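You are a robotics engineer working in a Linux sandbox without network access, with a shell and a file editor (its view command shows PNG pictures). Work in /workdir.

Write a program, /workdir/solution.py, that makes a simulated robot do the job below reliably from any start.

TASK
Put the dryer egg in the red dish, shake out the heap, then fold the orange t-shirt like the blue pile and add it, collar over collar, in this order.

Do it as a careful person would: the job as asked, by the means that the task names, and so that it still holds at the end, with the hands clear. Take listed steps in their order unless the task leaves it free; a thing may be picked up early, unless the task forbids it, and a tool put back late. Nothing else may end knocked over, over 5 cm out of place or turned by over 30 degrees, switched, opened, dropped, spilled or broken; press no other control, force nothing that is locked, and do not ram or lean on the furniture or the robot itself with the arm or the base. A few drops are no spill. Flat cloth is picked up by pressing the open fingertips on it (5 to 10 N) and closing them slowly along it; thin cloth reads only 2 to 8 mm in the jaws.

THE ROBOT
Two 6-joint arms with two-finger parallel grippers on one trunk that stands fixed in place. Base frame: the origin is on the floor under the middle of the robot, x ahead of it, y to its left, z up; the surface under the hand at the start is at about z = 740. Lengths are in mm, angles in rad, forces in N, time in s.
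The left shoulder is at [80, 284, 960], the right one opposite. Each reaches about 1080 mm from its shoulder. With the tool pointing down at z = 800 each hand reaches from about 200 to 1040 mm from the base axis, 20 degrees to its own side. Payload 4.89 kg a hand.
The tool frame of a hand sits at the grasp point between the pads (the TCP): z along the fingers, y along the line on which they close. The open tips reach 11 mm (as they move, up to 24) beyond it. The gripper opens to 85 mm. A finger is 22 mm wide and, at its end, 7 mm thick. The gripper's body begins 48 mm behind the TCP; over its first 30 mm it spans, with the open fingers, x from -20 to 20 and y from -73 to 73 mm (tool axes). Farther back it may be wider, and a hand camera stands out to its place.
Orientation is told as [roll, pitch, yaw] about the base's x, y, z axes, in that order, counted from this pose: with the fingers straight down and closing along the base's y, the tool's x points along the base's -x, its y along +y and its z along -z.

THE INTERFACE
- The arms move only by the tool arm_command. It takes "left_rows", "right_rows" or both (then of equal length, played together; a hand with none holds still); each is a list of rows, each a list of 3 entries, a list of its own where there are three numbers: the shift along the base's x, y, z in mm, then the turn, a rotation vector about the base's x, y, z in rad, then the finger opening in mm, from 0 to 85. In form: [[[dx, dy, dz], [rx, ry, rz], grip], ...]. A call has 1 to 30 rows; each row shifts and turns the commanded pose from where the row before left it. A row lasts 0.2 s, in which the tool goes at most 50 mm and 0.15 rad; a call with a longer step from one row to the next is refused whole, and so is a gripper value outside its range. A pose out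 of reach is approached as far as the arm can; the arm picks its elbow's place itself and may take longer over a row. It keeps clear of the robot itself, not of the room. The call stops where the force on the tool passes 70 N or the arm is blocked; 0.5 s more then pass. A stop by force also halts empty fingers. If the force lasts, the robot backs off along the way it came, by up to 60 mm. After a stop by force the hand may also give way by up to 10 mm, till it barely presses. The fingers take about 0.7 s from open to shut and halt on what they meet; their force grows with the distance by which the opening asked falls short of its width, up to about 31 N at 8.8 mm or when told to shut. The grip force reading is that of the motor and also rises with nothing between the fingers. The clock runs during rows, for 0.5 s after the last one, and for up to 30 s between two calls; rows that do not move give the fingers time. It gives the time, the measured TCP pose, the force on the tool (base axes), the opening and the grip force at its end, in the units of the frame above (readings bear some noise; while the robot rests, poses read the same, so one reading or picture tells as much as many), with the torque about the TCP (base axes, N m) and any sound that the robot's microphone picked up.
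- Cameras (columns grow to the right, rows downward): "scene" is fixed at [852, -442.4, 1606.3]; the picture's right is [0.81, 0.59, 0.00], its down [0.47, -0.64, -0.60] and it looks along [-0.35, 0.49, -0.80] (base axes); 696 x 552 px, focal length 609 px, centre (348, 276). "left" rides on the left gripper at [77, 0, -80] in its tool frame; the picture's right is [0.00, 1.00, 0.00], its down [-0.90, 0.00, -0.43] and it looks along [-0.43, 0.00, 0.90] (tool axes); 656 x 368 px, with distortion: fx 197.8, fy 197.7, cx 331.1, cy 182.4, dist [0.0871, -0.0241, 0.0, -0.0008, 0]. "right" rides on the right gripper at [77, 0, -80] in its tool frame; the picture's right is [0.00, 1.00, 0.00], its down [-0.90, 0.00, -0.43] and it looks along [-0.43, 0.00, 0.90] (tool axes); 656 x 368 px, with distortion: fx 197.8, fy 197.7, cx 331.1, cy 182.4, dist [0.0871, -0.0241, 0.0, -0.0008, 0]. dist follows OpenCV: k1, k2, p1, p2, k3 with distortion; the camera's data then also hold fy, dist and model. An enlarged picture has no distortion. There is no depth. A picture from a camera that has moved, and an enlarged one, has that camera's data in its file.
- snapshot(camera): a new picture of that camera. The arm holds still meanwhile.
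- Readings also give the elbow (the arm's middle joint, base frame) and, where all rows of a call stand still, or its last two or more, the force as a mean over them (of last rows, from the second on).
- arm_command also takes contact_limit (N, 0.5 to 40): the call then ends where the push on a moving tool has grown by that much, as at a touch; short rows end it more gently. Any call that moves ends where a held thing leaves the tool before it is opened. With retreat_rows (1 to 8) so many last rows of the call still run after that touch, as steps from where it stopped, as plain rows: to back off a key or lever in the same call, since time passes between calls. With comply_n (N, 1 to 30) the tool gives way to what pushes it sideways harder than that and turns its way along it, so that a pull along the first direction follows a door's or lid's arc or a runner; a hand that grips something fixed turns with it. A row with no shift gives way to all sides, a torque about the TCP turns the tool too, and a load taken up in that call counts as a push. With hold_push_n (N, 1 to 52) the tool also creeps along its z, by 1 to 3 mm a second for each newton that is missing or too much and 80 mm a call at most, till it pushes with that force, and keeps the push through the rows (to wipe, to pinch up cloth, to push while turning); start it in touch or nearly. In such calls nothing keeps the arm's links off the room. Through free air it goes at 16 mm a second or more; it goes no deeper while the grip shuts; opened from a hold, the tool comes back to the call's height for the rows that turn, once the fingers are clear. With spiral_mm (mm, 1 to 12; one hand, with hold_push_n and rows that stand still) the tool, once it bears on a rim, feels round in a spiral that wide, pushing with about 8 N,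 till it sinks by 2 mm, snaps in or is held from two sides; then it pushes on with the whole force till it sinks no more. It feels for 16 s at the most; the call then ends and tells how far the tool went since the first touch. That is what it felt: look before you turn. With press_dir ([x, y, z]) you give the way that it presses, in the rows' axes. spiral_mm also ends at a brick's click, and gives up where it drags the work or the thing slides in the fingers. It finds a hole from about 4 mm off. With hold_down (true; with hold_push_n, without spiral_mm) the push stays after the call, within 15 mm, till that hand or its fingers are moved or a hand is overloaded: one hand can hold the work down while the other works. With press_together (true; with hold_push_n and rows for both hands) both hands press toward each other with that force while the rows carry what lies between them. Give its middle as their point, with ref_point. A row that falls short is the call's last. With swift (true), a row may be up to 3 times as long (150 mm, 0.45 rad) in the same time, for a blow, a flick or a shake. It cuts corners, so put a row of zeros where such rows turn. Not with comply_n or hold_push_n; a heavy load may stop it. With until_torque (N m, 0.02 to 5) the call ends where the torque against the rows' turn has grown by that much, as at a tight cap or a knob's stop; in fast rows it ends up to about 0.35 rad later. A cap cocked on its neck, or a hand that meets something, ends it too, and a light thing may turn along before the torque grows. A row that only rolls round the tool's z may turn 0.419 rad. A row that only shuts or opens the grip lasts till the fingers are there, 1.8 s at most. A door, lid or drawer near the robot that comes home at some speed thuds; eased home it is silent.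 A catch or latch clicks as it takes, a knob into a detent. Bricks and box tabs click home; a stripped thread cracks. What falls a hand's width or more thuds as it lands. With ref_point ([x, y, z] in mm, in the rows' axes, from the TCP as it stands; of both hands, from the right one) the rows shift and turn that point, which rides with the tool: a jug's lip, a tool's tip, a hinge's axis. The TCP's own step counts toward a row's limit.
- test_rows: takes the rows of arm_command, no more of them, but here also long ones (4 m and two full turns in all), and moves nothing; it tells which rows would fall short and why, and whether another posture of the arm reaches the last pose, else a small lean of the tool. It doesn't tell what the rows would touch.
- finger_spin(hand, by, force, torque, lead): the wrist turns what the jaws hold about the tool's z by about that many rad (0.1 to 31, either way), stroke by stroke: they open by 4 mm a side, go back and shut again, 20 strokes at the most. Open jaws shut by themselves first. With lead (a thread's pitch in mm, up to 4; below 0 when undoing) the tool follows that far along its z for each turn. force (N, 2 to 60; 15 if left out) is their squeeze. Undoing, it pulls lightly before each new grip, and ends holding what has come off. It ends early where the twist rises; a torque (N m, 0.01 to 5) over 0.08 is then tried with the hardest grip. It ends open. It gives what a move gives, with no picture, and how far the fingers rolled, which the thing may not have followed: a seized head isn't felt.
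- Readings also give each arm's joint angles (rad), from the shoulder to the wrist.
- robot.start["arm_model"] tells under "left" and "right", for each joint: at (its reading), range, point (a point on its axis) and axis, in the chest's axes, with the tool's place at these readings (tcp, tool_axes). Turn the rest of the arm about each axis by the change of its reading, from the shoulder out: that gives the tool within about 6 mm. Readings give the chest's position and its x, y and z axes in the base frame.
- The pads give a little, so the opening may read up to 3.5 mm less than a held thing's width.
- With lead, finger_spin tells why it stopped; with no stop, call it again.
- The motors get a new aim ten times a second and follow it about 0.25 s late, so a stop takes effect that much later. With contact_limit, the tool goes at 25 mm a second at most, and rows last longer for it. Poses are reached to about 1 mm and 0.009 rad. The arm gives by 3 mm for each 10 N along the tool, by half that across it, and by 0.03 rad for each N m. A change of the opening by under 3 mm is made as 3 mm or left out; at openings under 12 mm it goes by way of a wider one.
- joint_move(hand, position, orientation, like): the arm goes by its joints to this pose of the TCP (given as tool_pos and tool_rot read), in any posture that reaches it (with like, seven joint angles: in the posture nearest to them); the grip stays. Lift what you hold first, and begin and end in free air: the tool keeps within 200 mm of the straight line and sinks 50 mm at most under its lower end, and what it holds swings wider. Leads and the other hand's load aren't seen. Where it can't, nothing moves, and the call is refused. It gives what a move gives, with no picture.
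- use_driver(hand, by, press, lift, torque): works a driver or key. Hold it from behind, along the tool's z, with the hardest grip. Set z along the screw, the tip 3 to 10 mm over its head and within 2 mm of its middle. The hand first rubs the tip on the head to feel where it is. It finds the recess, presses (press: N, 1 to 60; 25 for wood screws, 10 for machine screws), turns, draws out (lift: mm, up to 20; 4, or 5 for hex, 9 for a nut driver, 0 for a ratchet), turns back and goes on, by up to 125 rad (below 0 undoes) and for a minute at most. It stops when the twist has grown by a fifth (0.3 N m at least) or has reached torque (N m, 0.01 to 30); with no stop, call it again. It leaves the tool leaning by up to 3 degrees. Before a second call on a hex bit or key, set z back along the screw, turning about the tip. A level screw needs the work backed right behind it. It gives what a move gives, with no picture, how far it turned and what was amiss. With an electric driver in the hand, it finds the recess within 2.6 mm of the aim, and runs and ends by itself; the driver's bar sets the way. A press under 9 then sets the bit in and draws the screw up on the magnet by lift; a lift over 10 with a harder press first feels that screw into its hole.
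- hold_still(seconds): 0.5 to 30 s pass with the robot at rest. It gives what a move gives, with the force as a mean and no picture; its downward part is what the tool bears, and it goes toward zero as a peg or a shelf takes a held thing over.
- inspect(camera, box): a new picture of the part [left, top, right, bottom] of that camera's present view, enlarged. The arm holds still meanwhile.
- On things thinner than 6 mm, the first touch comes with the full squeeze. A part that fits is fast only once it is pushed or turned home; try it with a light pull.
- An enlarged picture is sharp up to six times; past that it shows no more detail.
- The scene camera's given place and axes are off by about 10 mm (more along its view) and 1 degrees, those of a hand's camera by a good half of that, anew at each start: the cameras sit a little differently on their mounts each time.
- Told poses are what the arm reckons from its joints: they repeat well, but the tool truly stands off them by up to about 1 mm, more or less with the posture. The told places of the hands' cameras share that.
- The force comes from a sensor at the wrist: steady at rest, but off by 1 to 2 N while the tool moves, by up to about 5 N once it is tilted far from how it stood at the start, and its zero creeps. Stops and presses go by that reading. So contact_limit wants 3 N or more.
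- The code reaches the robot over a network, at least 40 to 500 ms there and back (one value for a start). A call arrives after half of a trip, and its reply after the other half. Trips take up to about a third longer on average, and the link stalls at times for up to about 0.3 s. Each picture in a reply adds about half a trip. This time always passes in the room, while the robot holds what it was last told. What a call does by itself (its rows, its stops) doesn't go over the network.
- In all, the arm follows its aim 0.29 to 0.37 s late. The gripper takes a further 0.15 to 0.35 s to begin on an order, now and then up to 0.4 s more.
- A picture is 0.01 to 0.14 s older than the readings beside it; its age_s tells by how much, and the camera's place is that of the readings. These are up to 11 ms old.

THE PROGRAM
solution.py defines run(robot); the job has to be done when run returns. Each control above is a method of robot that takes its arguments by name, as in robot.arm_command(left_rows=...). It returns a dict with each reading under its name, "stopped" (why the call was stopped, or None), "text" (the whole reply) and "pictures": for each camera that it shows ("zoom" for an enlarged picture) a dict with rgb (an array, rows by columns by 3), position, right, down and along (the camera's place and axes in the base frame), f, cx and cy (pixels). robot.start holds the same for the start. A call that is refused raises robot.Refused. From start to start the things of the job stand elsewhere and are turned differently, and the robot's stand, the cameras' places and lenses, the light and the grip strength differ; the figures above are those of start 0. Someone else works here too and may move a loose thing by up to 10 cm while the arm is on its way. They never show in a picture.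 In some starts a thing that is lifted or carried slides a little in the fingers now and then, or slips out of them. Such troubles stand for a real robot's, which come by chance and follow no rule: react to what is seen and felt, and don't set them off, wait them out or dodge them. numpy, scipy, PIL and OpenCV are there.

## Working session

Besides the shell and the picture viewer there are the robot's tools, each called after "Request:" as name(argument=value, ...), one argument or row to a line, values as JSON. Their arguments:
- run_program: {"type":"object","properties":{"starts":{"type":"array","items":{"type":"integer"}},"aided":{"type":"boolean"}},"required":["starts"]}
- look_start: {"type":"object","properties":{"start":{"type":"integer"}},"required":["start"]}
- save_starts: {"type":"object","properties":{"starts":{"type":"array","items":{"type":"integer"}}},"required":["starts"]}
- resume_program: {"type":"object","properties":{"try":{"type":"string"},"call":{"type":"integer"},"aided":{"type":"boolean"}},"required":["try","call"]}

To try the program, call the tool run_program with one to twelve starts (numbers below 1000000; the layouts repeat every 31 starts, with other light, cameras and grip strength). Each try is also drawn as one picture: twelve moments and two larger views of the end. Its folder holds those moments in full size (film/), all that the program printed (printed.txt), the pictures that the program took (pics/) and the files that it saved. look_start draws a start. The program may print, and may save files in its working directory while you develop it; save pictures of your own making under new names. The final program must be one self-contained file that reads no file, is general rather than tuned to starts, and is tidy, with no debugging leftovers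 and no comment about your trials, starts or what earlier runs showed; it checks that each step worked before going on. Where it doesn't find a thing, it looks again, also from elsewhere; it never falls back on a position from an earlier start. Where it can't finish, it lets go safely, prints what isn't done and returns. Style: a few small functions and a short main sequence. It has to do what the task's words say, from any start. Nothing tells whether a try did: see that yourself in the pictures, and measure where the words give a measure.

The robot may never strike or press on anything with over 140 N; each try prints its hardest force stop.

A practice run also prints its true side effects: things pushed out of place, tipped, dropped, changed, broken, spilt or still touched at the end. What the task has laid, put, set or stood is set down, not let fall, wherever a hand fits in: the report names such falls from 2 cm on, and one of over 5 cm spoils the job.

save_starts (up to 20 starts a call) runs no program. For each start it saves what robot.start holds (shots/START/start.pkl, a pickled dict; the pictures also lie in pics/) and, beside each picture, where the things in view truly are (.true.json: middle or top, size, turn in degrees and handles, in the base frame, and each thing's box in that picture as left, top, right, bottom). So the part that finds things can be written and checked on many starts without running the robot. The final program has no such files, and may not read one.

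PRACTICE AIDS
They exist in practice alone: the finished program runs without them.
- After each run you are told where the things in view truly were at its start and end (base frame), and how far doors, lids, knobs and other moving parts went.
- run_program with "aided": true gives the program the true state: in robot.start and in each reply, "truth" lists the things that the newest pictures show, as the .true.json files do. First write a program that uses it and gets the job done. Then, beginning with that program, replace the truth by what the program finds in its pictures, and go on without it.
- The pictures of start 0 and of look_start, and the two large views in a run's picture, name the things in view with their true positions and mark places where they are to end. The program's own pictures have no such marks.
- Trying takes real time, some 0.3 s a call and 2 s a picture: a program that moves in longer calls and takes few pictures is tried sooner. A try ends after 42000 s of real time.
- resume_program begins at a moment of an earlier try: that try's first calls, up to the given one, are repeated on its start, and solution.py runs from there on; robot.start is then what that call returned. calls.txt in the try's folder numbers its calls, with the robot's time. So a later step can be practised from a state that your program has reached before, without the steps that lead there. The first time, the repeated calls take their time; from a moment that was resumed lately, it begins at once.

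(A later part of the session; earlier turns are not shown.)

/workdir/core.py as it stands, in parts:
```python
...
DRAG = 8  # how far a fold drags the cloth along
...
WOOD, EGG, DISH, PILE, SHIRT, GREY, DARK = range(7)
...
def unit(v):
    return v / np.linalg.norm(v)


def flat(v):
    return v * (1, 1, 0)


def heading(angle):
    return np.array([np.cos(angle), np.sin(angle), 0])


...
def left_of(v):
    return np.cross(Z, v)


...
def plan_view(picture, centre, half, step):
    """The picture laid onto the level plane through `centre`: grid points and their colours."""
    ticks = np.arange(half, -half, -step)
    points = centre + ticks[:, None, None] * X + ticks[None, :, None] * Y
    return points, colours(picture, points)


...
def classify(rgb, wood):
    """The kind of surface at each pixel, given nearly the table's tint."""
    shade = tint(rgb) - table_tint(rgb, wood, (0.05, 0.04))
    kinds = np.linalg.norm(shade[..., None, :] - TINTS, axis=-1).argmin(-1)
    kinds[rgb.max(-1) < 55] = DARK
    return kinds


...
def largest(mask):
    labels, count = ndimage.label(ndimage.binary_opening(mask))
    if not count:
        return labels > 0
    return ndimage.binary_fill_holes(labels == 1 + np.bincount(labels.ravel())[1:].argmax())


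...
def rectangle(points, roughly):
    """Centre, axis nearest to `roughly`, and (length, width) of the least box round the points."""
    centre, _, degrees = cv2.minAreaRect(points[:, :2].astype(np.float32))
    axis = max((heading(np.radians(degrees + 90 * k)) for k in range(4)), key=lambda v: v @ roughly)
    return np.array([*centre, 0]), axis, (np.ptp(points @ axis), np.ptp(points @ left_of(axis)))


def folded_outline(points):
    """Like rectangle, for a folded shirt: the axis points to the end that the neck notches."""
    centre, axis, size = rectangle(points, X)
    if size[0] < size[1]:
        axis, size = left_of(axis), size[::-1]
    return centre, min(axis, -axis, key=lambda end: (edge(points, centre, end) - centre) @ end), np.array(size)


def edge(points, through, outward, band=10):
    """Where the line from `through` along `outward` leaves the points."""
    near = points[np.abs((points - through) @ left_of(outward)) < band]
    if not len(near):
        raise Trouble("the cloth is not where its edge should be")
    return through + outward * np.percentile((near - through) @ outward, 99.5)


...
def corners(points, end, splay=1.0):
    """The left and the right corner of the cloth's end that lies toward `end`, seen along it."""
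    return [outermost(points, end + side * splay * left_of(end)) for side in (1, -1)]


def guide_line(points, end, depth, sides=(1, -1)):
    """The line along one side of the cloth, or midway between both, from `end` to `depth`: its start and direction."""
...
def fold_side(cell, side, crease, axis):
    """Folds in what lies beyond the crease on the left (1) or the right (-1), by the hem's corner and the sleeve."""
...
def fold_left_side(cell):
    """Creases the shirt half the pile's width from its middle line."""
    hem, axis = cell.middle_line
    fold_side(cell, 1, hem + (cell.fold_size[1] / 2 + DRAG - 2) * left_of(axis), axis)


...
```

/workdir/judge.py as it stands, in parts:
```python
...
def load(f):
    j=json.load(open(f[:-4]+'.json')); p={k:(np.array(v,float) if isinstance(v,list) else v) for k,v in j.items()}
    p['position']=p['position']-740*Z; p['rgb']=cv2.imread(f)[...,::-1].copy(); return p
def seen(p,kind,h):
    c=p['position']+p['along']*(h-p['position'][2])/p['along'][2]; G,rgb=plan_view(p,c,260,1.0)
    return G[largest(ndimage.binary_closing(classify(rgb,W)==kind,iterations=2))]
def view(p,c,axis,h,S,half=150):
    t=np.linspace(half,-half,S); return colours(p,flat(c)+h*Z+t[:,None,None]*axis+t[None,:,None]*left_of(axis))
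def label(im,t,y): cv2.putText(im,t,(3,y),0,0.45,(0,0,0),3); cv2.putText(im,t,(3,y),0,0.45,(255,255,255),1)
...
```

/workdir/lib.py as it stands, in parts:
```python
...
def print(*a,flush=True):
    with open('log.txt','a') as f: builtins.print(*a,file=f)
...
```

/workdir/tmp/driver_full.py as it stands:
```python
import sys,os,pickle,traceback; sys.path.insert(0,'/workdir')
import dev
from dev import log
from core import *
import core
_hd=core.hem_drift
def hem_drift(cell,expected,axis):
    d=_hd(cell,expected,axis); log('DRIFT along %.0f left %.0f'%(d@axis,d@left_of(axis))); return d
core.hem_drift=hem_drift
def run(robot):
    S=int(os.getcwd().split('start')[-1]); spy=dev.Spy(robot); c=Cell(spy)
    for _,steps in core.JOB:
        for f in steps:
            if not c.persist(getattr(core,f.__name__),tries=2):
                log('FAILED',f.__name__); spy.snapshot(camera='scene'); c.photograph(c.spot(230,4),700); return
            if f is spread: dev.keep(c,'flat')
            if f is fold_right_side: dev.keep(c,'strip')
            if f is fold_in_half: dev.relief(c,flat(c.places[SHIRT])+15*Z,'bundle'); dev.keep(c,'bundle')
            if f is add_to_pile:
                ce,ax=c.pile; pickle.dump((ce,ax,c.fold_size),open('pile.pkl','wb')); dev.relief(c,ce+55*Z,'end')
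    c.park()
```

View /workdir/tmp/v.png

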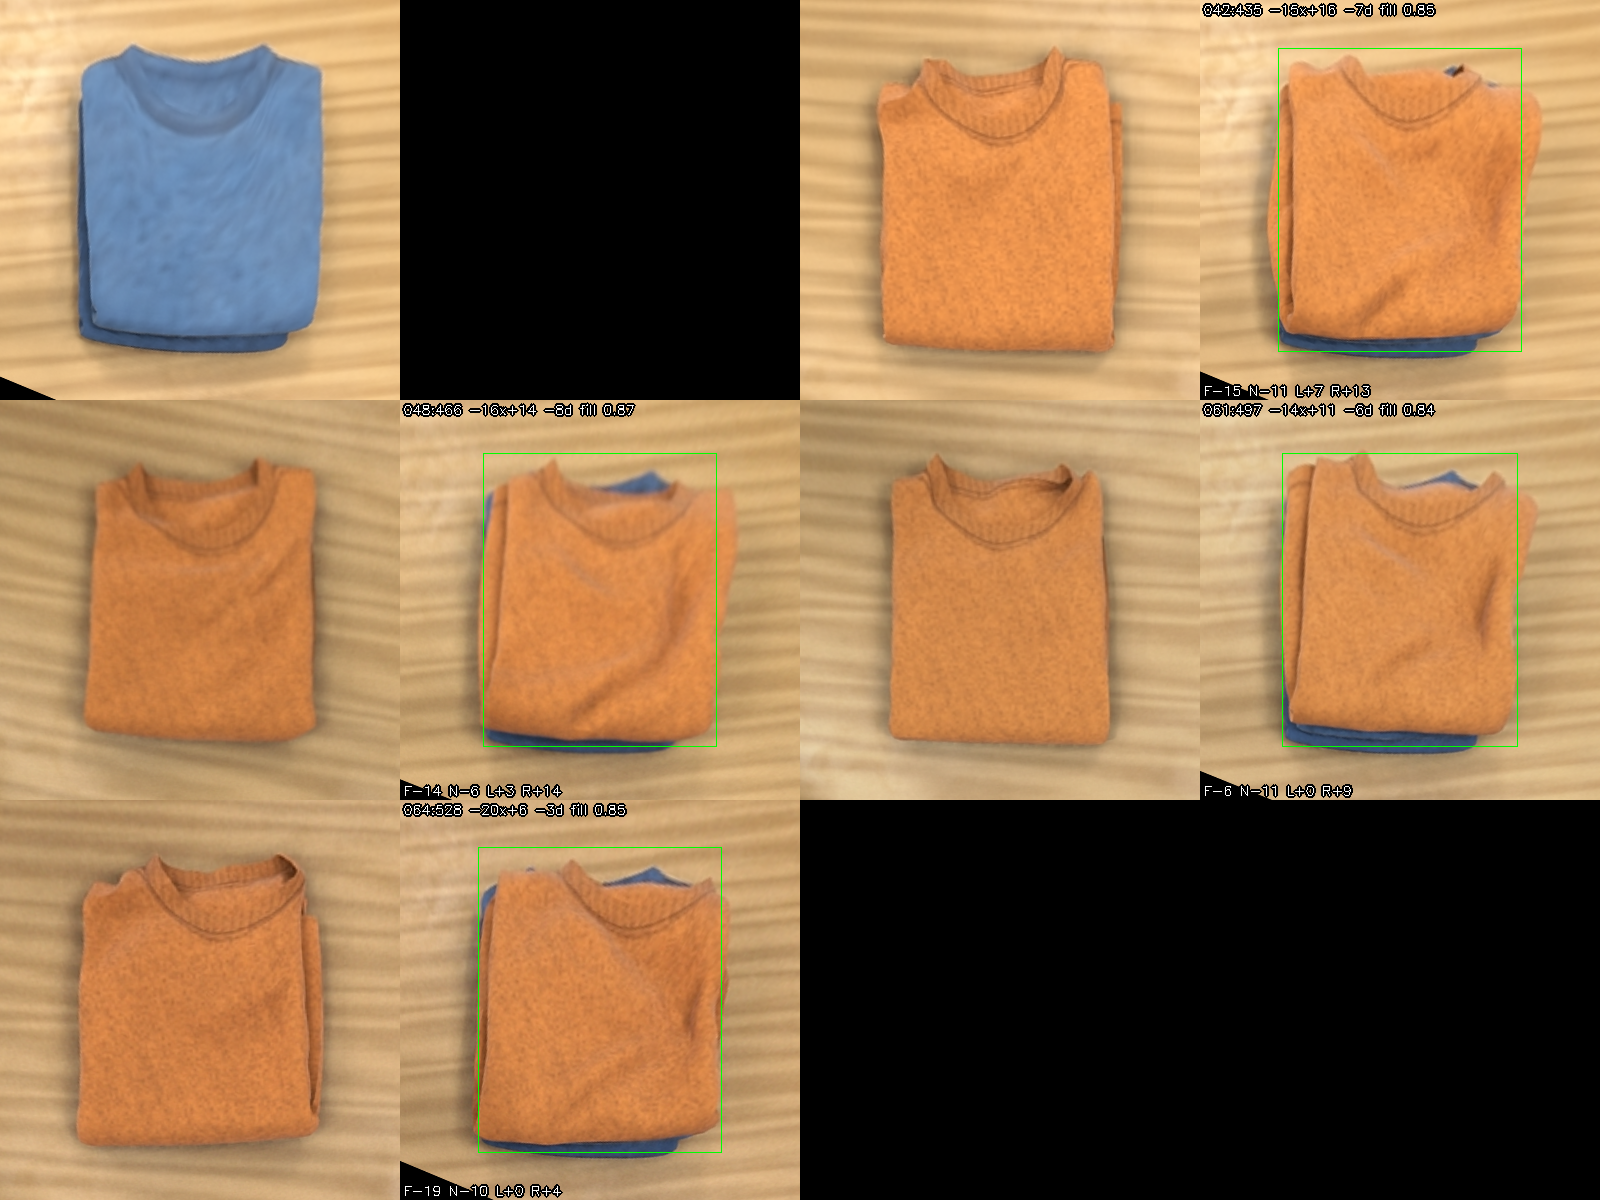

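```bash
cd /workdir && python - <<'E'
import pickle,numpy as np
L=pickle.load(open('tmp/layouts.pkl','rb'))
print(L[1])
T={524:((651,-295),(751,-278)),525:((747,-340),(846,-368)),526:((789,-419),(888,-399)),527:((785,-292),(887,-297)),528:((1058,-153),(1154,-117)),529:((653,-381),(760,-385)),530:((533,-778),(637,-770)),531:((509,-721),(600,-772)),532:((782,-238),(885,-246)),533:((812,-312),(911,-336)),534:((630,-191),(732,-195)),535:((816,-294),(913,-325))}
for s,(m,t) in T.items():
    p,a=L[s%31]['pile']; a=np.radians(a+90); ax=np.array([np.cos(a),np.sin(a)]); le=np.array([-ax[1],ax[0]])
    m,t,p=np.array(m),np.array(t),np.array(p[:2])
    print(s,'pile',p,round(np.degrees(a)),'middle along/left %+.0f %+.0f'%((m-p)@ax,(m-p)@le),'collar along/left %+.0f %+.0f'%((t-p)@ax,(t-p)@le),'collar off own middle %+.0f'%((t-m)@le))
E
```

```text
{'egg': [747.0, -166.0], 'heap': [533.0, 276.0], 'dish': [891.0, -288.0], 'pile': ([1077, -143], -53)}
524 pile [ 665. -289.] 12 middle along/left -15 -3 collar along/left +86 -7 collar off own middle -4
525 pile [ 759. -339.] -12 middle along/left -12 -3 collar along/left +91 -10 collar off own middle -7
526 pile [ 806. -416.] 13 middle along/left -17 +1 collar along/left +84 -2 collar off own middle -3
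527 pile [ 796. -290.] 2 middle along/left -11 -2 collar along/left +91 -10 collar off own middle -9
528 pile [1077 -143] 37 middle along/left -21 +3 collar along/left +77 -26 collar off own middle -29
529 pile [ 666 -384] 9 middle along/left -12 +5 collar along/left +93 -16 collar off own middle -21
530 pile [ 551 -780] -2 middle along/left -18 +1 collar along/left +86 +13 collar off own middle +12
531 pile [ 521 -727] -19 middle along/left -13 +2 collar along/left +89 -17 collar off own middle -19
532 pile [ 797 -241] 0 middle along/left -15 +3 collar along/left +88 -5 collar off own middle -8
533 pile [ 819 -314] -11 middle along/left -7 +1 collar along/left +95 -4 collar off own middle -5
534 pile [ 644 -194] 0 middle along/left -14 +3 collar along/left +88 -1 collar off own middle -4
535 pile [ 822 -296] -19 middle along/left -6 -0 collar along/left +95 +2 collar off own middle +2
```

```bash
cd /workdir && cat strips.py; cat > tmp/stages.py <<'E'
import sys,glob; sys.path.insert(0,'/workdir')
from judge import *
def stages(r):
    F=sorted(glob.glob(r+'/pics/*_zoom.png')); return [load(f) for f in F]
if __name__=='__main__':
    rows=[]
    for r in [x for p in sys.argv[1].split(',') for x in sorted(glob.glob('runs/'+p))]:
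        P=stages(r)[-11:]; ims=[]
        k=max(i for i,p in enumerate(P) if len(seen(p,PILE,34))>30000); B=seen(P[k],PILE,34); c,axis,size=folded_outline(B)
        Q=seen(P[k+1],SHIRT,18); cb,ab,_=rectangle(Q,axis)
        S=seen(P[k-2],SHIRT,6); cs,ax,_=rectangle(S,ab)
        for p in (P[k-6],P[k-4],P[k-2]):
            ims.append(view(p,cs,-ax,4,420,280))
        ims.append(view(P[k+1],cb,ab,18,420,150)); label(ims[0],r[5:],14); rows.append(np.hstack(ims))
    cv2.imwrite('tmp/v.png',np.vstack(rows)[...,::-1])
E
python tmp/stages.py '064_start528,064_start529,064_start531,064_start527'
```

```text
"""python strips.py RUNS : flat before and after smoothing, and strip (collar end), from the program's own pictures"""
import sys,glob,re; sys.path.insert(0,'/workdir')
from judge import *
def seen2(p,h):
    c=p['position']+p['along']*(h-p['position'][2])/p['along'][2]; G,rgb=plan_view(p,c,480,1.5)
    return flat(G[largest(ndimage.binary_closing(classify(rgb,W)==SHIRT,iterations=2))])
def neck(P,hem,axis):
    u,v=(hem-P)@axis,(P-hem)@left_of(axis); return [v[m][np.argsort(u[m])[-12:]].mean() for m in((v>10)&(v<95),(v<-10)&(v>-95))]
L=[]
for r in sorted([r for p in sys.argv[1].split(',') for r in glob.glob('runs/'+p)]):
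    A=sorted(glob.glob(r+'/pics/*.png')); k=max(i for i,f in enumerate(A) if f.endswith('_right.png')); ah=heading(np.pi/4) if int(r.split('start')[1])%31==1 else X
    if k<20: continue
    P=[load(f) for f in A[k-9:k]]; C=[seen2(p,4) for p in P]; flats=[i for i,c in enumerate(C) if np.ptp(c@left_of(ah))>430 and np.ptp(c@ah)>390]
    i,j=flats[0],flats[-1]; S=C[-1]; text=r[5:]+f' n{len(flats)}'
    for n in(i,j):
        F=C[n]; hem,axis=guide_line(F,ah,200); t=neck(F,hem,axis); v=(F-hem)@left_of(axis); text+=f' | L{np.ptp(F@axis):.0f} l{v.max():.0f} r{-v.min():.0f} neck {np.mean(t):+.0f}(w{t[0]-t[1]:.0f})'
        im=colours(P[n],hem-290*axis+5*Z+np.linspace(170,-170,215)[:,None,None]*axis+np.linspace(270,-270,340)[None,:,None]*left_of(axis)); label(im,r[-3:],14); L.append(im)
    h2,a2=guide_line(S,ah,0.8*np.ptp(S@ah)); n=np.percentile((h2-S)@a2,99.9); t2=neck(S,h2,a2)
    w=[np.linalg.norm(edge(S,h2-d*a2,left_of(a2),8)-edge(S,h2-d*a2,-left_of(a2),8)) for d in(20,120,220,300,n-80,n-45)]
    print(text,f'| strip L{n:.0f} neck {np.mean(t2):+.0f}(w{t2[0]-t2[1]:.0f})',np.round(w).astype(int))
    im=colours(P[-1],h2-(n-120)*a2+5*Z+np.linspace(140,-140,215)[:,None,None]*a2+np.linspace(140,-140,215)[None,:,None]*left_of(a2)); im[::6,107]=(0,0,255); L.append(im)
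while len(L)%6: L.append(L[len(L)%3]*0)
cv2.imwrite('tmp/v.png',np.vstack([np.hstack(L[i:i+6]) for i in range(0,len(L),6)])[...,::-1])
```

View /workdir/tmp/v.png

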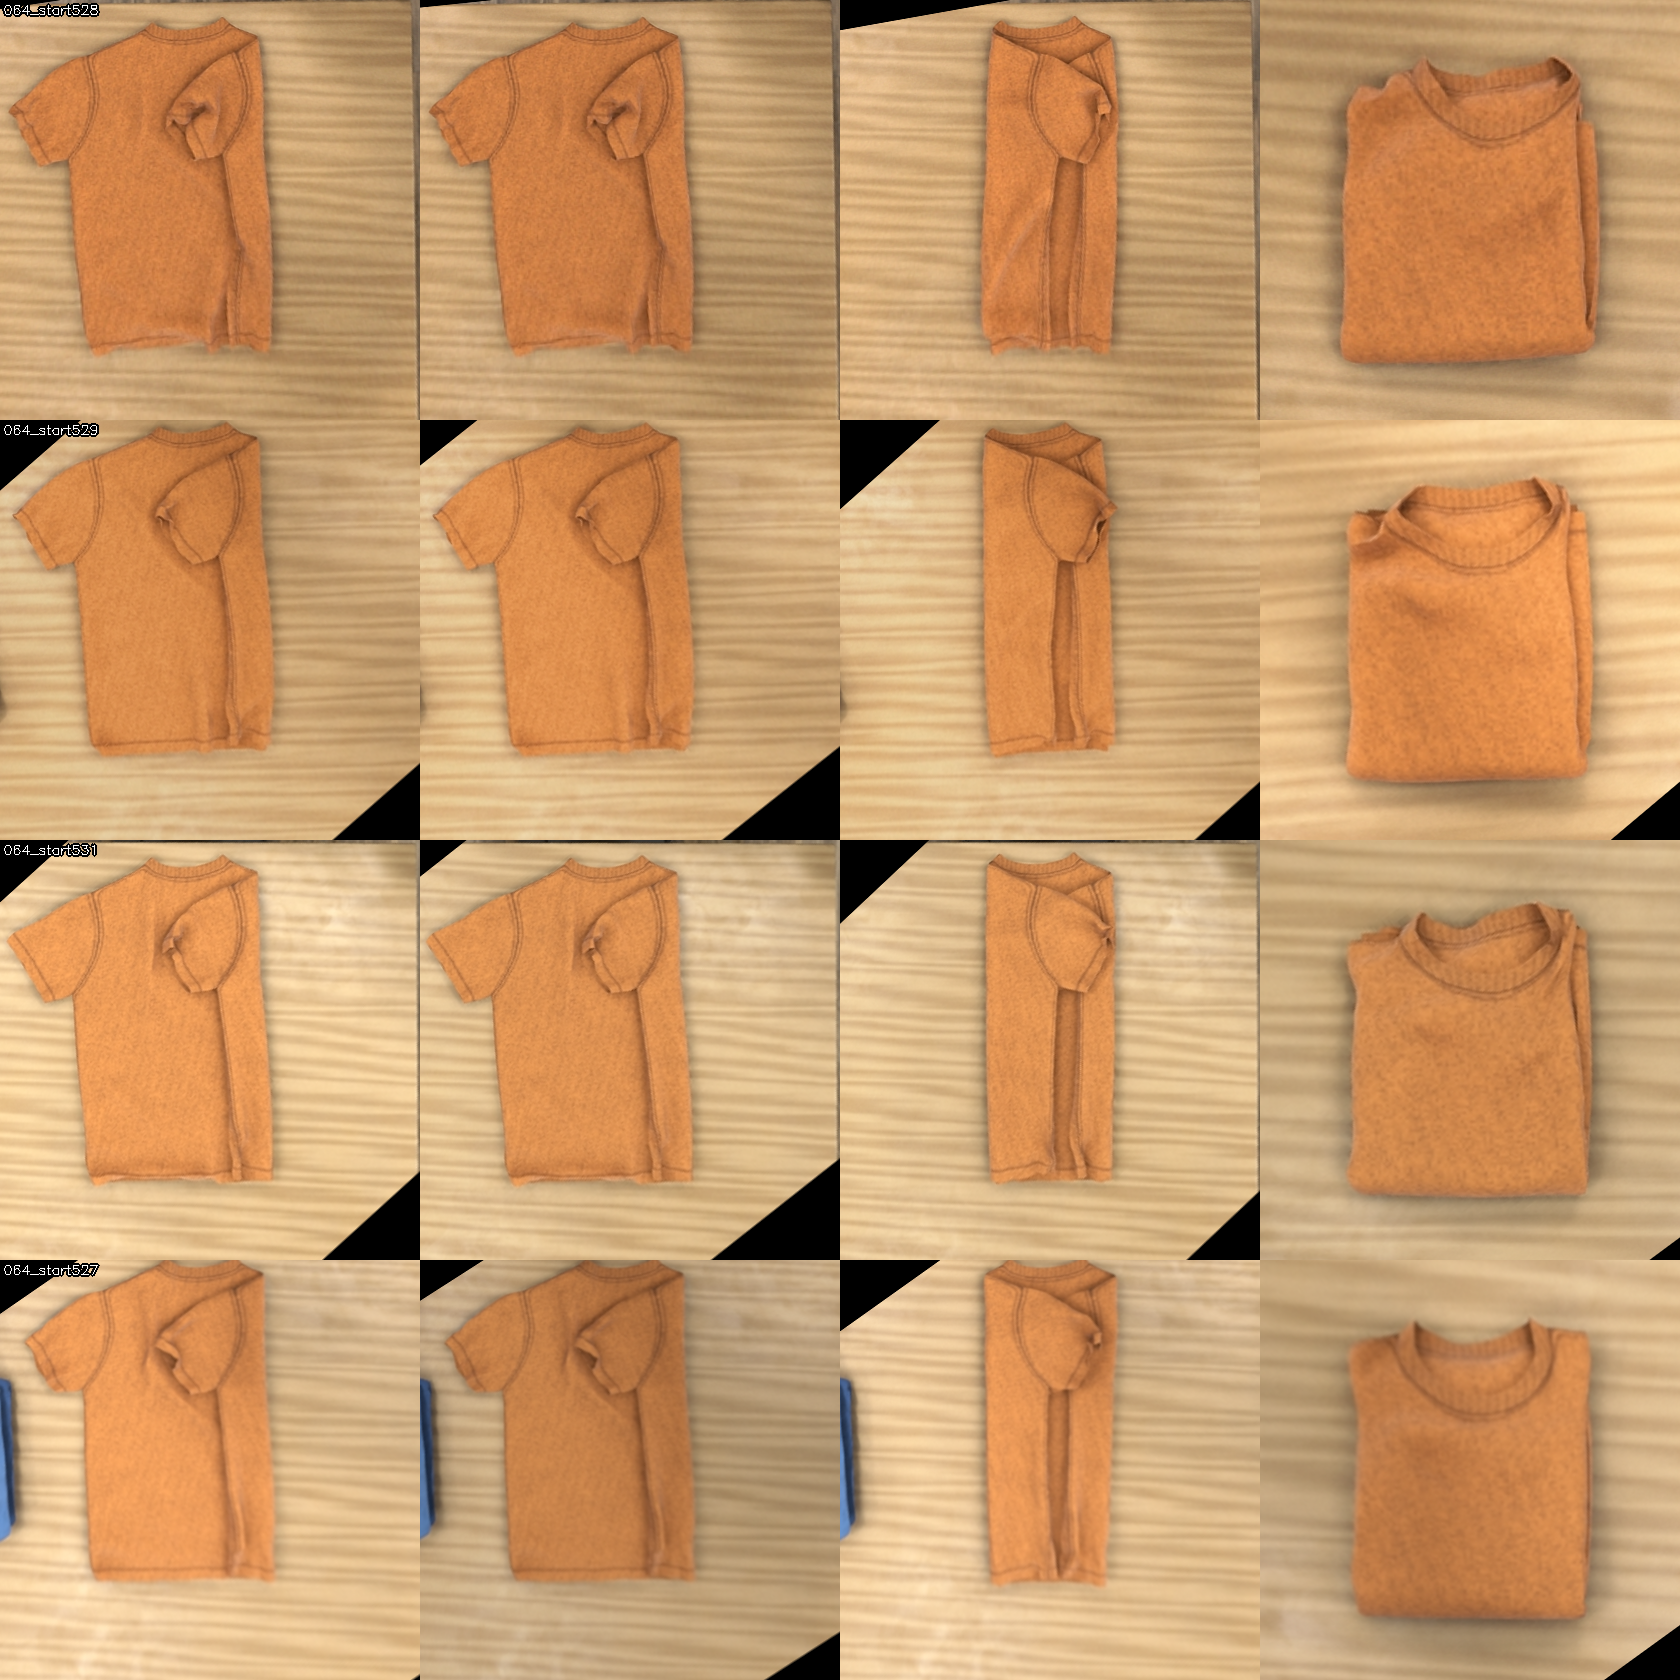

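```bash
cd /workdir && cat > tmp/necks.py <<'E'
import sys,glob,re; sys.path.insert(0,'/workdir')
from judge import *
def seen2(p,h):
    c=p['position']+p['along']*(h-p['position'][2])/p['along'][2]; G,rgb=plan_view(p,c,480,1.5)
    return flat(G[largest(ndimage.binary_closing(classify(rgb,W)==SHIRT,iterations=2))])
rows=[]
for r in sorted([r for p in sys.argv[1].split(',') for r in glob.glob('runs/'+p)]):
    A=sorted(glob.glob(r+'/pics/*.png')); k=max(i for i,f in enumerate(A) if f.endswith('_right.png')); ah=heading(np.pi/4) if int(r.split('start')[1])%31==1 else X
    P=[load(f) for f in A[k-9:k] if 'zoom' in f]; C=[seen2(p,4) for p in P]
    wide=[np.ptp(c@left_of(ah)) for c in C]
    j=max(i for i,c in enumerate(C) if wide[i]>430 and np.ptp(c@ah)>390); F=C[j]
    hem,axis=guide_line(F,ah,200); tips=corners(F,-axis,0.17); mid=np.mean(tips,0); ax=unit(hem-mid); left=left_of(ax); L=(hem-mid)@ax
    H=C[max(i for i in range(len(C)) if 260<wide[i]<430)]; S=C[-1]
    def tips_of(c): 
        t=corners(c,-ax,0.17); return np.mean(t,0),np.linalg.norm(np.subtract(*t))
    m1,w1=tips_of(H); m2,w2=tips_of(S)
    le=lambda c,m,d,s:s*(edge(c,m+d*ax,s*left,6)-m)@left
    row=[np.linalg.norm(np.subtract(*tips)),(m1-mid)@left,w1,le(H,m1,45,1),le(H,m1,200,1),le(H,m1,380,1),w2,le(S,m2,45,1),le(S,m2,45,-1),le(S,m2,200,1),le(S,m2,200,-1),le(S,m2,380,1),le(S,m2,380,-1)]
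    Z_=[load(f) for f in sorted(glob.glob(r+'/pics/*_zoom.png'))[-10:]]
    kk=max(i for i,p in enumerate(Z_) if len(seen(p,PILE,34))>30000); size=folded_outline(seen(Z_[kk],PILE,34))[2]
    rows.append(row); print(r[-3:],'W%.0f'%size[1],'neck %.0f | moved %+.0f neck %.0f left %.0f %.0f %.0f | neck %.0f  %.0f/%.0f %.0f/%.0f %.0f/%.0f'%tuple(row),' off %+.0f'%((row[8]-row[7])/2))
print(np.round(np.mean(rows,0),1)); print(np.round(np.std(rows,0),1))
E
python tmp/necks.py '06[234]_*'
```

```text
500 W178 neck 86 | moved +10 neck 89 left 87 82 89 | neck 0  47/130 40/134 35/135  off +41
501 W173 neck 88 | moved +3 neck 79 left 81 87 94 | neck 86  84/73 83/77 76/80  off -5
502 W179 neck 106 | moved +3 neck 99 left 85 91 106 | neck 102  90/77 92/74 90/69  off -6
503 W181 neck 104 | moved +4 neck 96 left 82 86 91 | neck 104  89/69 94/65 108/55  off -10
504 W177 neck 99 | moved -1 neck 89 left 77 89 108 | neck 96  84/84 91/74 102/57  off +0
505 W178 neck 99 | moved +1 neck 89 left 79 90 109 | neck 100  86/81 89/76 92/64  off -2
506 W174 neck 96 | moved -4 neck 89 left 85 92 104 | neck 98  94/68 96/63 106/50  off -13
507 W182 neck 103 | moved +1 neck 89 left 89 95 96 | neck 99  95/79 96/85 85/90  off -8
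508 W174 neck 96 | moved +6 neck 87 left 85 83 81 | neck 94  88/72 86/78 85/80  off -8
509 W179 neck 103 | moved +5 neck 98 left 81 82 86 | neck 99  92/78 98/74 109/61  off -7
510 W180 neck 99 | moved -6 neck 93 left 92 95 106 | neck 100  95/73 90/81 86/85  off -11
511 W179 neck 95 | moved +4 neck 92 left 86 85 79 | neck 101  96/67 97/72 94/70  off -15
512 W179 neck 102 | moved -4 neck 92 left 88 97 120 | neck 101  92/77 95/72 102/58  off -7
513 W177 neck 102 | moved +7 neck 93 left 87 88 86 | neck 98  89/68 82/87 70/96  off -10
514 W177 neck 101 | moved +3 neck 90 left 83 89 96 | neck 98  90/76 91/72 96/65  off -7
515 W180 neck 101 | moved +11 neck 98 left 80 80 81 | neck 102  91/70 91/78 89/84  off -10
516 W173 neck 103 | moved +5 neck 93 left 80 79 73 | neck 98  88/68 84/84 69/98  off -10
517 W178 neck 102 | moved +1 neck 96 left 83 88 87 | neck 99  88/72 94/77 86/79  off -8
518 W175 neck 0 | moved +33 neck 96 left 84 79 66 | neck 101  87/74 74/93 52/117  off -6
519 W177 neck 87 | moved +2 neck 92 left 83 85 96 | neck 95  86/78 90/71 101/61  off -4
520 W183 neck 102 | moved +8 neck 96 left 87 93 93 | neck 101  96/58 107/64 109/67  off -19
521 W176 neck 101 | moved +6 neck 90 left 79 86 101 | neck 98  85/80 82/81 77/76  off -3
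522 W174 neck 99 | moved -11 neck 93 left 89 98 106 | neck 98  99/77 99/74 99/64  off -11
523 W181 neck 102 | moved +6 neck 93 left 77 83 85 | neck 101  81/84 79/83 74/82  off +2
524 W182 neck 105 | moved +1 neck 101 left 87 90 96 | neck 105  91/86 89/82 87/84  off -3
525 W175 neck 101 | moved +7 neck 95 left 75 80 86 | neck 101  85/81 89/78 91/71  off -2
526 W181 neck 103 | moved +9 neck 89 left 81 88 99 | neck 99  88/78 86/82 80/83  off -5
527 W175 neck 101 | moved +5 neck 90 left 83 88 96 | neck 98  91/83 89/79 80/74  off -4
528 W182 neck 102 | moved +1 neck 97 left 94 96 98 | neck 99  98/65 99/76 84/88  off -17
529 W178 neck 99 | moved -1 neck 90 left 88 93 96 | neck 99  98/62 101/66 102/68  off -18
530 W178 neck 104 | moved +2 neck 97 left 81 86 99 | neck 101  87/80 93/75 103/66  off -4
531 W176 neck 102 | moved -12 neck 95 left 92 97 108 | neck 99  100/66 99/70 95/70  off -17
532 W181 neck 102 | moved +5 neck 95 left 81 82 95 | neck 101  90/78 90/78 101/67  off -6
533 W178 neck 107 | moved -8 neck 98 left 85 94 113 | neck 101  85/92 83/87 80/81  off +4
534 W180 neck 102 | moved +4 neck 95 left 80 86 93 | neck 98  87/78 89/71 100/65  off -5
535 W182 neck 105 | moved +4 neck 95 left 77 87 101 | neck 102  82/88 87/78 101/64  off +3
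[97.5  3.1 92.9 83.7 88.1 95.  96.3 88.7 76.9 89.3 78.  88.8 75.7]
[17.2  7.3  4.2  4.5  5.2 11.2 16.6  8.5 11.6 10.6 11.5 15.6 16.8]
```

```bash
cd /workdir && cmp core.py tmp/sol_062.py && python - <<'E'
s=open('core.py').read()
old="fold_side(cell, 1, hem + (cell.fold_size[1] / 2 + DRAG - 2) * left_of(axis), axis)"
assert s.count(old)==1
open('core.py','w').write(s.replace(old,"fold_side(cell, 1, hem + cell.fold_size[1] / 2 * left_of(axis), axis)"))
E
cp tmp/driver_full.py solution.py; seq 0 30 | xargs -P 2 -n 1 python mock.py 2>&1 | cut -c1-170 | tail -50; cp core.py solution.py; cp core.py tmp/sol_065.py; diff tmp/sol_062.py solution.py
```

```text
0 (L0) ok 105 calls 226 s
1 (L1) ok 105 calls 225 s
   call 13 travel<photograph<calibrate<persist: spare [34, -1] gap 397 q6 1.78 lean 0.00 ends [[330, 580, 1064], [877, -229, 1094]]
   call 17 travel<photograph<calibrate<persist: spare [34, -5] gap 433 q6 1.78 lean 0.00 ends [[330, 580, 1064], [893, -316, 1099]]
   call 86 let_go<fold<<lambda><fold_in_half<persist: spare [293, 0] gap 87 q6 1.68 lean 0.00 ends [[580, 388, 776], [680, 266, 780]]
   call 99 let_go<draw_onto<add_to_pile<persist: spare [1] gap 452 q6 0.41 lean 0.00 ends [[1104, -226, 811]]
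2 (L2) ok 105 calls 222 s
3 (L3) ok 104 calls 227 s
   call 69 travel<pinch<fold<<lambda><fold_side: spare [3, 170] gap 35 q6 1.63 lean 0.00 ends [[398, -326, 894], [671, -263, 895]]
4 (L4) ok 104 calls 224 s
5 (L5) ok 105 calls 224 s
6 (L6) ok 105 calls 227 s
7 (L7) ok 105 calls 220 s
8 (L8) ok 105 calls 225 s
   call 60 press_down<pinch<fold<<lambda>: spare [64, 81] gap 33 q6 0.76 lean 0.58 ends [[916, 229, 763], [634, 293, 765]]
   call 61 pinch<fold<<lambda><fold_side: spare [65, 81] gap 38 q6 0.76 lean 0.58 ends [[916, 229, 763], [634, 293, 765]]
9 (L9) ok 105 calls 222 s
   call 86 let_go<fold<<lambda><fold_in_half<persist: spare [1, 28] gap 93 q6 1.38 lean 0.00 ends [[819, 82, 779], [817, -79, 780]]
10 (L10) ok 105 calls 219 s
11 (L11) ok 105 calls 221 s
12 (L12) ok 105 calls 222 s
   call 86 let_go<fold<<lambda><fold_in_half<persist: spare [1, 9] gap 83 q6 1.40 lean 0.00 ends [[801, 108, 777], [800, -51, 779]]
13 (L13) ok 105 calls 221 s
14 (L14) ok 104 calls 221 s
15 (L15) ok 105 calls 221 s
16 (L16) ok 105 calls 231 s
   call 60 press_down<pinch<fold<<lambda>: spare [66, 91] gap 39 q6 0.68 lean 0.58 ends [[960, 182, 765], [684, 246, 765]]
   call 61 pinch<fold<<lambda><fold_side: spare [66, 91] gap 40 q6 0.68 lean 0.58 ends [[960, 182, 765], [684, 246, 765]]
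17 (L17) ok 105 calls 227 s
   call 86 let_go<fold<<lambda><fold_in_half<persist: spare [2, 16] gap 93 q6 1.40 lean 0.00 ends [[826, 101, 779], [824, -60, 780]]
18 (L18) ok 104 calls 220 s
   call 16 travel<photograph<calibrate<persist: spare [34, -38] gap 215 q6 2.51 lean 0.00 ends [[330, 580, 1064], [341, -421, 905]]
19 (L19) ok 105 calls 222 s
20 (L20) ok 105 calls 221 s
   call 86 let_go<fold<<lambda><fold_in_half<persist: spare [2, 4] gap 80 q6 1.45 lean 0.00 ends [[788, 153, 776], [784, -6, 779]]
21 (L21) ok 105 calls 221 s
22 (L22) ok 104 calls 221 s
23 (L23) ok 105 calls 219 s
24 (L24) ok 105 calls 225 s
25 (L25) ok 105 calls 227 s
26 (L26) ok 104 calls 221 s
27 (L27) ok 105 calls 224 s
   call 60 press_down<pinch<fold<<lambda>: spare [58, 32] gap 34 q6 0.81 lean 0.58 ends [[917, 287, 763], [634, 351, 765]]
   call 61 pinch<fold<<lambda><fold_side: spare [58, 32] gap 39 q6 0.81 lean 0.58 ends [[917, 287, 763], [634, 351, 765]]
28 (L28) ok 105 calls 221 s
29 (L29) ok 105 calls 223 s
30 (L30) ok 105 calls 227 s
765c765
<     fold_side(cell, 1, hem + (cell.fold_size[1] / 2 + DRAG - 2) * left_of(axis), axis)
---
>     fold_side(cell, 1, hem + cell.fold_size[1] / 2 * left_of(axis), axis)
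```

Request:
run_program(
  starts=[536,537,538,539,540,541,542,551,553,559,560,562],
)

```text
start 536: the program ran to its end; ended at 350 s after 173 calls; force stops 0; side effects: none; picture: runs/065_start536/film.png
truly, at the start (base frame, mm): dryer egg middle [553.0, -192.0, 761.0], turned 171.0 degrees; egg dish top [540.0, -390.0, 745.0], turned -98.0 degrees; orange t-shirt middle [675.0, 221.0, 770.0], its own corners (two of the hem, then the upper outer ends) [[642.0, 214.0, 748.0], [666.0, 204.0, 741.0], [720.0, 127.0, 741.0], [662.0, 324.0, 742.0]], the middle of its top edge [721.0, 232.0, 742.0], 22% lying open; folded blue t-shirt middle [749.0, -407.0, 771.0], turned -93.0 degrees; folded blue t-shirt middle [747.0, -407.0, 750.0], turned -96.0 degrees; red dish middle [540.0, -390.0, 755.0], turned -98.0 degrees
truly, at the end (base frame, mm): dryer egg middle [541.0, -388.0, 766.0], turned -151.0 degrees; egg dish top [540.0, -390.0, 745.0], turned -98.0 degrees; orange t-shirt middle [737.0, -400.0, 796.0], its own corners (two of the hem, then the upper outer ends) [[818.0, -391.0, 803.0], [822.0, -422.0, 793.0], [715.0, -434.0, 792.0], [737.0, -378.0, 791.0]], the middle of its top edge [838.0, -409.0, 789.0], 24% lying open; red dish middle [540.0, -390.0, 755.0], turned -98.0 degrees
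spread: the collar is pleated or tucked under

start 537: the program ran to its end; ended at 325 s after 176 calls; force stops 0; side effects: none; picture: runs/065_start537/film.png
truly, at the start (base frame, mm): dryer egg middle [485.0, -125.0, 761.0], turned 151.0 degrees; egg dish top [507.0, -287.0, 745.0], turned -87.0 degrees; orange t-shirt middle [612.0, 286.0, 771.0], its own corners (two of the hem, then the upper outer ends) [[580.0, 276.0, 748.0], [605.0, 268.0, 741.0], [667.0, 198.0, 741.0], [588.0, 387.0, 742.0]], the middle of its top edge [656.0, 302.0, 742.0], 21% lying open; red dish middle [507.0, -287.0, 755.0], turned -87.0 degrees; folded blue t-shirt middle [723.0, -285.0, 771.0], turned -83.0 degrees; folded blue t-shirt middle [724.0, -278.0, 750.0], turned -86.0 degrees
truly, at the end (base frame, mm): dryer egg middle [510.0, -285.0, 766.0], turned 129.0 degrees; egg dish top [507.0, -287.0, 745.0], turned -87.0 degrees; orange t-shirt middle [710.0, -281.0, 795.0], its own corners (two of the hem, then the upper outer ends) [[797.0, -254.0, 791.0], [804.0, -281.0, 790.0], [706.0, -199.0, 799.0], [755.0, -242.0, 793.0]], the middle of its top edge [811.0, -277.0, 790.0], 23% lying open
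spread: the collar is pleated or tucked under

start 538: the program ran to its end; ended at 305 s after 174 calls; force stops 0; side effects: none; picture: runs/065_start538/film.png
truly, at the start (base frame, mm): dryer egg middle [419.0, -83.0, 761.0], turned 163.0 degrees; egg dish top [442.0, -302.0, 745.0], turned -77.0 degrees; orange t-shirt middle [575.0, 263.0, 770.0], its own corners (two of the hem, then the upper outer ends) [[542.0, 265.0, 748.0], [562.0, 249.0, 741.0], [594.0, 161.0, 741.0], [591.0, 365.0, 742.0]], the middle of its top edge [622.0, 261.0, 742.0], 21% lying open; folded blue t-shirt middle [667.0, -305.0, 771.0], turned -78.0 degrees; red dish middle [442.0, -302.0, 755.0], turned -77.0 degrees; folded blue t-shirt middle [666.0, -296.0, 750.0], turned -81.0 degrees
truly, at the end (base frame, mm): dryer egg middle [445.0, -301.0, 766.0], turned 142.0 degrees; egg dish top [442.0, -302.0, 745.0], turned -77.0 degrees; orange t-shirt middle [652.0, -302.0, 796.0], its own corners (two of the hem, then the upper outer ends) [[735.0, -259.0, 791.0], [733.0, -308.0, 789.0], [652.0, -271.0, 793.0], [690.0, -253.0, 791.0]], the middle of its top edge [750.0, -274.0, 787.0], 25% lying open; red dish middle [442.0, -302.0, 755.0], turned -77.0 degrees
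spread: the collar is pleated or tucked under

start 539: the program ran to its end; ended at 268 s after 142 calls; force stops 0; side effects: none; picture: runs/065_start539/film.png
truly, at the start (base frame, mm): dryer egg middle [414.0, -89.0, 761.0], turned 178.0 degrees; egg dish top [431.0, -332.0, 745.0], turned -74.0 degrees; orange t-shirt middle [550.0, 349.0, 770.0], its own corners (two of the hem, then the upper outer ends) [[516.0, 344.0, 748.0], [540.0, 332.0, 741.0], [591.0, 254.0, 741.0], [541.0, 452.0, 742.0]], the middle of its top edge [596.0, 358.0, 742.0], 21% lying open; folded blue t-shirt middle [668.0, -313.0, 771.0], turned -91.0 degrees; folded blue t-shirt middle [666.0, -312.0, 750.0], turned -94.0 degrees; red dish middle [431.0, -332.0, 755.0], turned -74.0 degrees
truly, at the end (base frame, mm): dryer egg middle [434.0, -330.0, 766.0], turned 145.0 degrees; egg dish top [431.0, -332.0, 745.0], turned -74.0 degrees; orange t-shirt middle [651.0, -318.0, 796.0], its own corners (two of the hem, then the upper outer ends) [[758.0, -278.0, 791.0], [745.0, -328.0, 796.0], [642.0, -272.0, 790.0], [655.0, -353.0, 794.0]], the middle of its top edge [753.0, -317.0, 795.0], 25% lying open; red dish middle [431.0, -332.0, 755.0], turned -74.0 degrees

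start 540: the program ran to its end; ended at 294 s after 140 calls; force stops 0; side effects: none; picture: runs/065_start540/film.png
truly, at the start (base frame, mm): dryer egg middle [477.0, -44.0, 761.0], turned -162.0 degrees; egg dish top [489.0, -225.0, 745.0], turned -100.0 degrees; orange t-shirt middle [635.0, 402.0, 771.0], its own corners (two of the hem, then the upper outer ends) [[605.0, 387.0, 748.0], [632.0, 384.0, 741.0], [705.0, 325.0, 741.0], [594.0, 498.0, 742.0]], the middle of its top edge [676.0, 425.0, 742.0], 22% lying open; red dish middle [489.0, -225.0, 755.0], turned -100.0 degrees; folded blue t-shirt middle [712.0, -222.0, 771.0], turned -83.0 degrees; folded blue t-shirt middle [712.0, -214.0, 750.0], turned -85.0 degrees
truly, at the end (base frame, mm): dryer egg middle [487.0, -223.0, 766.0], turned -152.0 degrees; egg dish top [489.0, -225.0, 745.0], turned -100.0 degrees; orange t-shirt middle [698.0, -228.0, 796.0], its own corners (two of the hem, then the upper outer ends) [[800.0, -192.0, 791.0], [785.0, -217.0, 797.0], [708.0, -168.0, 790.0], [718.0, -284.0, 796.0]], the middle of its top edge [800.0, -225.0, 791.0], 23% lying open

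start 541: the program ran to its end; ended at 275 s after 144 calls; force stops 0; side effects: none; picture: runs/065_start541/film.png
truly, at the start (base frame, mm): dryer egg middle [413.0, -97.0, 761.0], turned -168.0 degrees; egg dish top [382.0, -339.0, 745.0], turned -79.0 degrees; orange t-shirt middle [525.0, 356.0, 771.0], its own corners (two of the hem, then the upper outer ends) [[500.0, 333.0, 748.0], [527.0, 337.0, 741.0], [612.0, 298.0, 741.0], [463.0, 438.0, 742.0]], the middle of its top edge [560.0, 388.0, 742.0], 21% lying open; folded blue t-shirt middle [609.0, -322.0, 771.0], turned -100.0 degrees; folded blue t-shirt middle [607.0, -323.0, 750.0], turned -102.0 degrees; red dish middle [382.0, -339.0, 755.0], turned -79.0 degrees
truly, at the end (base frame, mm): dryer egg middle [375.0, -338.0, 766.0], turned -134.0 degrees; egg dish top [382.0, -339.0, 745.0], turned -79.0 degrees; orange t-shirt middle [594.0, -317.0, 795.0], its own corners (two of the hem, then the upper outer ends) [[700.0, -303.0, 791.0], [677.0, -362.0, 792.0], [611.0, -276.0, 790.0], [598.0, -351.0, 795.0]], the middle of its top edge [697.0, -333.0, 786.0], 25% lying open; red dish middle [382.0, -339.0, 755.0], turned -79.0 degrees

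start 542: the program ran to its end; ended at 302 s after 143 calls; force stops 0; side effects: none; picture: runs/065_start542/film.png
truly, at the start (base frame, mm): dryer egg middle [484.0, -159.0, 761.0], turned -177.0 degrees; egg dish top [453.0, -368.0, 745.0], turned -91.0 degrees; orange t-shirt middle [650.0, 326.0, 770.0], its own corners (two of the hem, then the upper outer ends) [[616.0, 323.0, 748.0], [639.0, 310.0, 741.0], [685.0, 228.0, 741.0], [648.0, 430.0, 742.0]], the middle of its top edge [696.0, 332.0, 742.0], 21% lying open; folded blue t-shirt middle [673.0, -361.0, 771.0], turned -73.0 degrees; folded blue t-shirt middle [671.0, -353.0, 750.0], turned -76.0 degrees; red dish middle [453.0, -368.0, 755.0], turned -91.0 degrees
truly, at the end (base frame, mm): dryer egg middle [446.0, -364.0, 766.0], turned -150.0 degrees; egg dish top [453.0, -368.0, 745.0], turned -91.0 degrees; orange t-shirt middle [659.0, -354.0, 795.0], its own corners (two of the hem, then the upper outer ends) [[740.0, -292.0, 796.0], [751.0, -340.0, 792.0], [624.0, -324.0, 791.0], [675.0, -384.0, 795.0]], the middle of its top edge [761.0, -332.0, 792.0], 25% lying open; red dish middle [453.0, -368.0, 755.0], turned -91.0 degrees

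start 551: the program ran to its end; ended at 262 s after 144 calls; force stops 0; side effects: none; picture: runs/065_start551/film.png
truly, at the start (base frame, mm): dryer egg middle [421.0, -286.0, 761.0], turned 170.0 degrees; egg dish top [463.0, -440.0, 745.0], turned -86.0 degrees; orange t-shirt middle [642.0, 183.0, 770.0], its own corners (two of the hem, then the upper outer ends) [[609.0, 179.0, 748.0], [633.0, 167.0, 741.0], [681.0, 86.0, 741.0], [637.0, 287.0, 742.0]], the middle of its top edge [689.0, 190.0, 742.0], 22% lying open; folded blue t-shirt middle [665.0, -483.0, 771.0], turned -89.0 degrees; folded blue t-shirt middle [663.0, -480.0, 750.0], turned -92.0 degrees; red dish middle [463.0, -440.0, 755.0], turned -86.0 degrees
truly, at the end (base frame, mm): dryer egg middle [464.0, -437.0, 766.0], turned 132.0 degrees; egg dish top [463.0, -440.0, 745.0], turned -86.0 degrees; orange t-shirt middle [645.0, -485.0, 796.0], its own corners (two of the hem, then the upper outer ends) [[746.0, -447.0, 790.0], [735.0, -496.0, 793.0], [677.0, -414.0, 791.0], [655.0, -532.0, 795.0]], the middle of its top edge [751.0, -477.0, 789.0], 24% lying open; red dish middle [463.0, -440.0, 755.0], turned -86.0 degrees

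start 553: the program ran to its end; ended at 274 s after 139 calls; force stops 0; side effects: none; picture: runs/065_start553/film.png
truly, at the start (base frame, mm): dryer egg middle [403.0, -102.0, 761.0], turned 134.0 degrees; egg dish top [391.0, -281.0, 745.0], turned -96.0 degrees; orange t-shirt middle [511.0, 288.0, 770.0], its own corners (two of the hem, then the upper outer ends) [[478.0, 290.0, 748.0], [498.0, 274.0, 741.0], [530.0, 186.0, 741.0], [526.0, 391.0, 742.0]], the middle of its top edge [558.0, 286.0, 742.0], 21% lying open; folded blue t-shirt middle [628.0, -320.0, 771.0], turned -111.0 degrees; folded blue t-shirt middle [626.0, -313.0, 750.0], turned -114.0 degrees; red dish middle [391.0, -281.0, 755.0], turned -96.0 degrees
truly, at the end (base frame, mm): dryer egg middle [390.0, -277.0, 766.0], turned 118.0 degrees; egg dish top [391.0, -281.0, 745.0], turned -96.0 degrees; orange t-shirt middle [617.0, -311.0, 795.0], its own corners (two of the hem, then the upper outer ends) [[729.0, -318.0, 792.0], [699.0, -377.0, 793.0], [607.0, -257.0, 790.0], [614.0, -347.0, 796.0]], the middle of its top edge [712.0, -359.0, 792.0], 26% lying open; red dish middle [391.0, -281.0, 755.0], turned -96.0 degrees

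start 559: the program ran to its end; ended at 293 s after 143 calls; force stops 0; side effects: none; picture: runs/065_start559/film.png
truly, at the start (base frame, mm): dryer egg middle [747.0, -166.0, 761.0], turned -124.0 degrees; egg dish top [891.0, -288.0, 745.0], turned -38.0 degrees; orange t-shirt middle [533.0, 276.0, 771.0], its own corners (two of the hem, then the upper outer ends) [[523.0, 244.0, 748.0], [543.0, 261.0, 741.0], [637.0, 271.0, 741.0], [437.0, 315.0, 742.0]], the middle of its top edge [545.0, 322.0, 742.0], 22% lying open
truly, at the end (base frame, mm): dryer egg middle [887.0, -290.0, 766.0], turned -94.0 degrees; egg dish top [891.0, -288.0, 745.0], turned -38.0 degrees; orange t-shirt middle [1065.0, -156.0, 796.0], its own corners (two of the hem, then the upper outer ends) [[1128.0, -77.0, 790.0], [1138.0, -111.0, 791.0], [1048.0, -117.0, 790.0], [1071.0, -177.0, 795.0]], the middle of its top edge [1157.0, -109.0, 783.0], 24% lying open

start 560: the program ran to its end; ended at 291 s after 137 calls; force stops 0; side effects: none; picture: runs/065_start560/film.png
truly, at the start (base frame, mm): dryer egg middle [475.0, -165.0, 761.0], turned 154.0 degrees; egg dish top [445.0, -354.0, 745.0], turned -97.0 degrees; orange t-shirt middle [584.0, 329.0, 770.0], its own corners (two of the hem, then the upper outer ends) [[551.0, 329.0, 748.0], [572.0, 314.0, 741.0], [610.0, 228.0, 741.0], [593.0, 432.0, 742.0]], the middle of its top edge [631.0, 330.0, 742.0], 21% lying open; folded blue t-shirt middle [666.0, -384.0, 771.0], turned -81.0 degrees; folded blue t-shirt middle [665.0, -375.0, 750.0], turned -83.0 degrees; red dish middle [445.0, -354.0, 755.0], turned -97.0 degrees
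truly, at the end (base frame, mm): dryer egg middle [449.0, -354.0, 766.0], turned 122.0 degrees; egg dish top [445.0, -354.0, 745.0], turned -97.0 degrees; orange t-shirt middle [653.0, -387.0, 796.0], its own corners (two of the hem, then the upper outer ends) [[746.0, -340.0, 788.0], [753.0, -412.0, 788.0], [657.0, -341.0, 790.0], [660.0, -434.0, 802.0]], the middle of its top edge [755.0, -386.0, 787.0], 26% lying open; red dish middle [445.0, -354.0, 755.0], turned -97.0 degrees

start 562: the program ran to its end; ended at 277 s after 144 calls; force stops 0; side effects: none; picture: runs/065_start562/film.png
truly, at the start (base frame, mm): dryer egg middle [304.0, -554.0, 761.0], turned 175.0 degrees; egg dish top [281.0, -708.0, 745.0], turned -93.0 degrees; orange t-shirt middle [483.0, -93.0, 770.0], its own corners (two of the hem, then the upper outer ends) [[451.0, -105.0, 748.0], [477.0, -112.0, 741.0], [542.0, -179.0, 741.0], [454.0, 6.0, 742.0]], the middle of its top edge [526.0, -76.0, 742.0], 22% lying open; red dish middle [281.0, -708.0, 755.0], turned -93.0 degrees; folded blue t-shirt middle [521.0, -727.0, 771.0], turned -109.0 degrees
truly, at the end (base frame, mm): dryer egg middle [290.0, -708.0, 766.0], turned -144.0 degrees; egg dish top [281.0, -708.0, 745.0], turned -93.0 degrees; orange t-shirt middle [510.0, -723.0, 797.0], its own corners (two of the hem, then the upper outer ends) [[616.0, -731.0, 792.0], [590.0, -772.0, 790.0], [535.0, -672.0, 790.0], [513.0, -769.0, 795.0]], the middle of its top edge [599.0, -759.0, 791.0], 24% lying open; red dish middle [281.0, -708.0, 755.0], turned -93.0 degrees; folded blue t-shirt middle [521.0, -727.0, 771.0], turned -109.0 degrees; folded blue t-shirt middle [519.0, -721.0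, 750.0], turned -112.0 degrees
```

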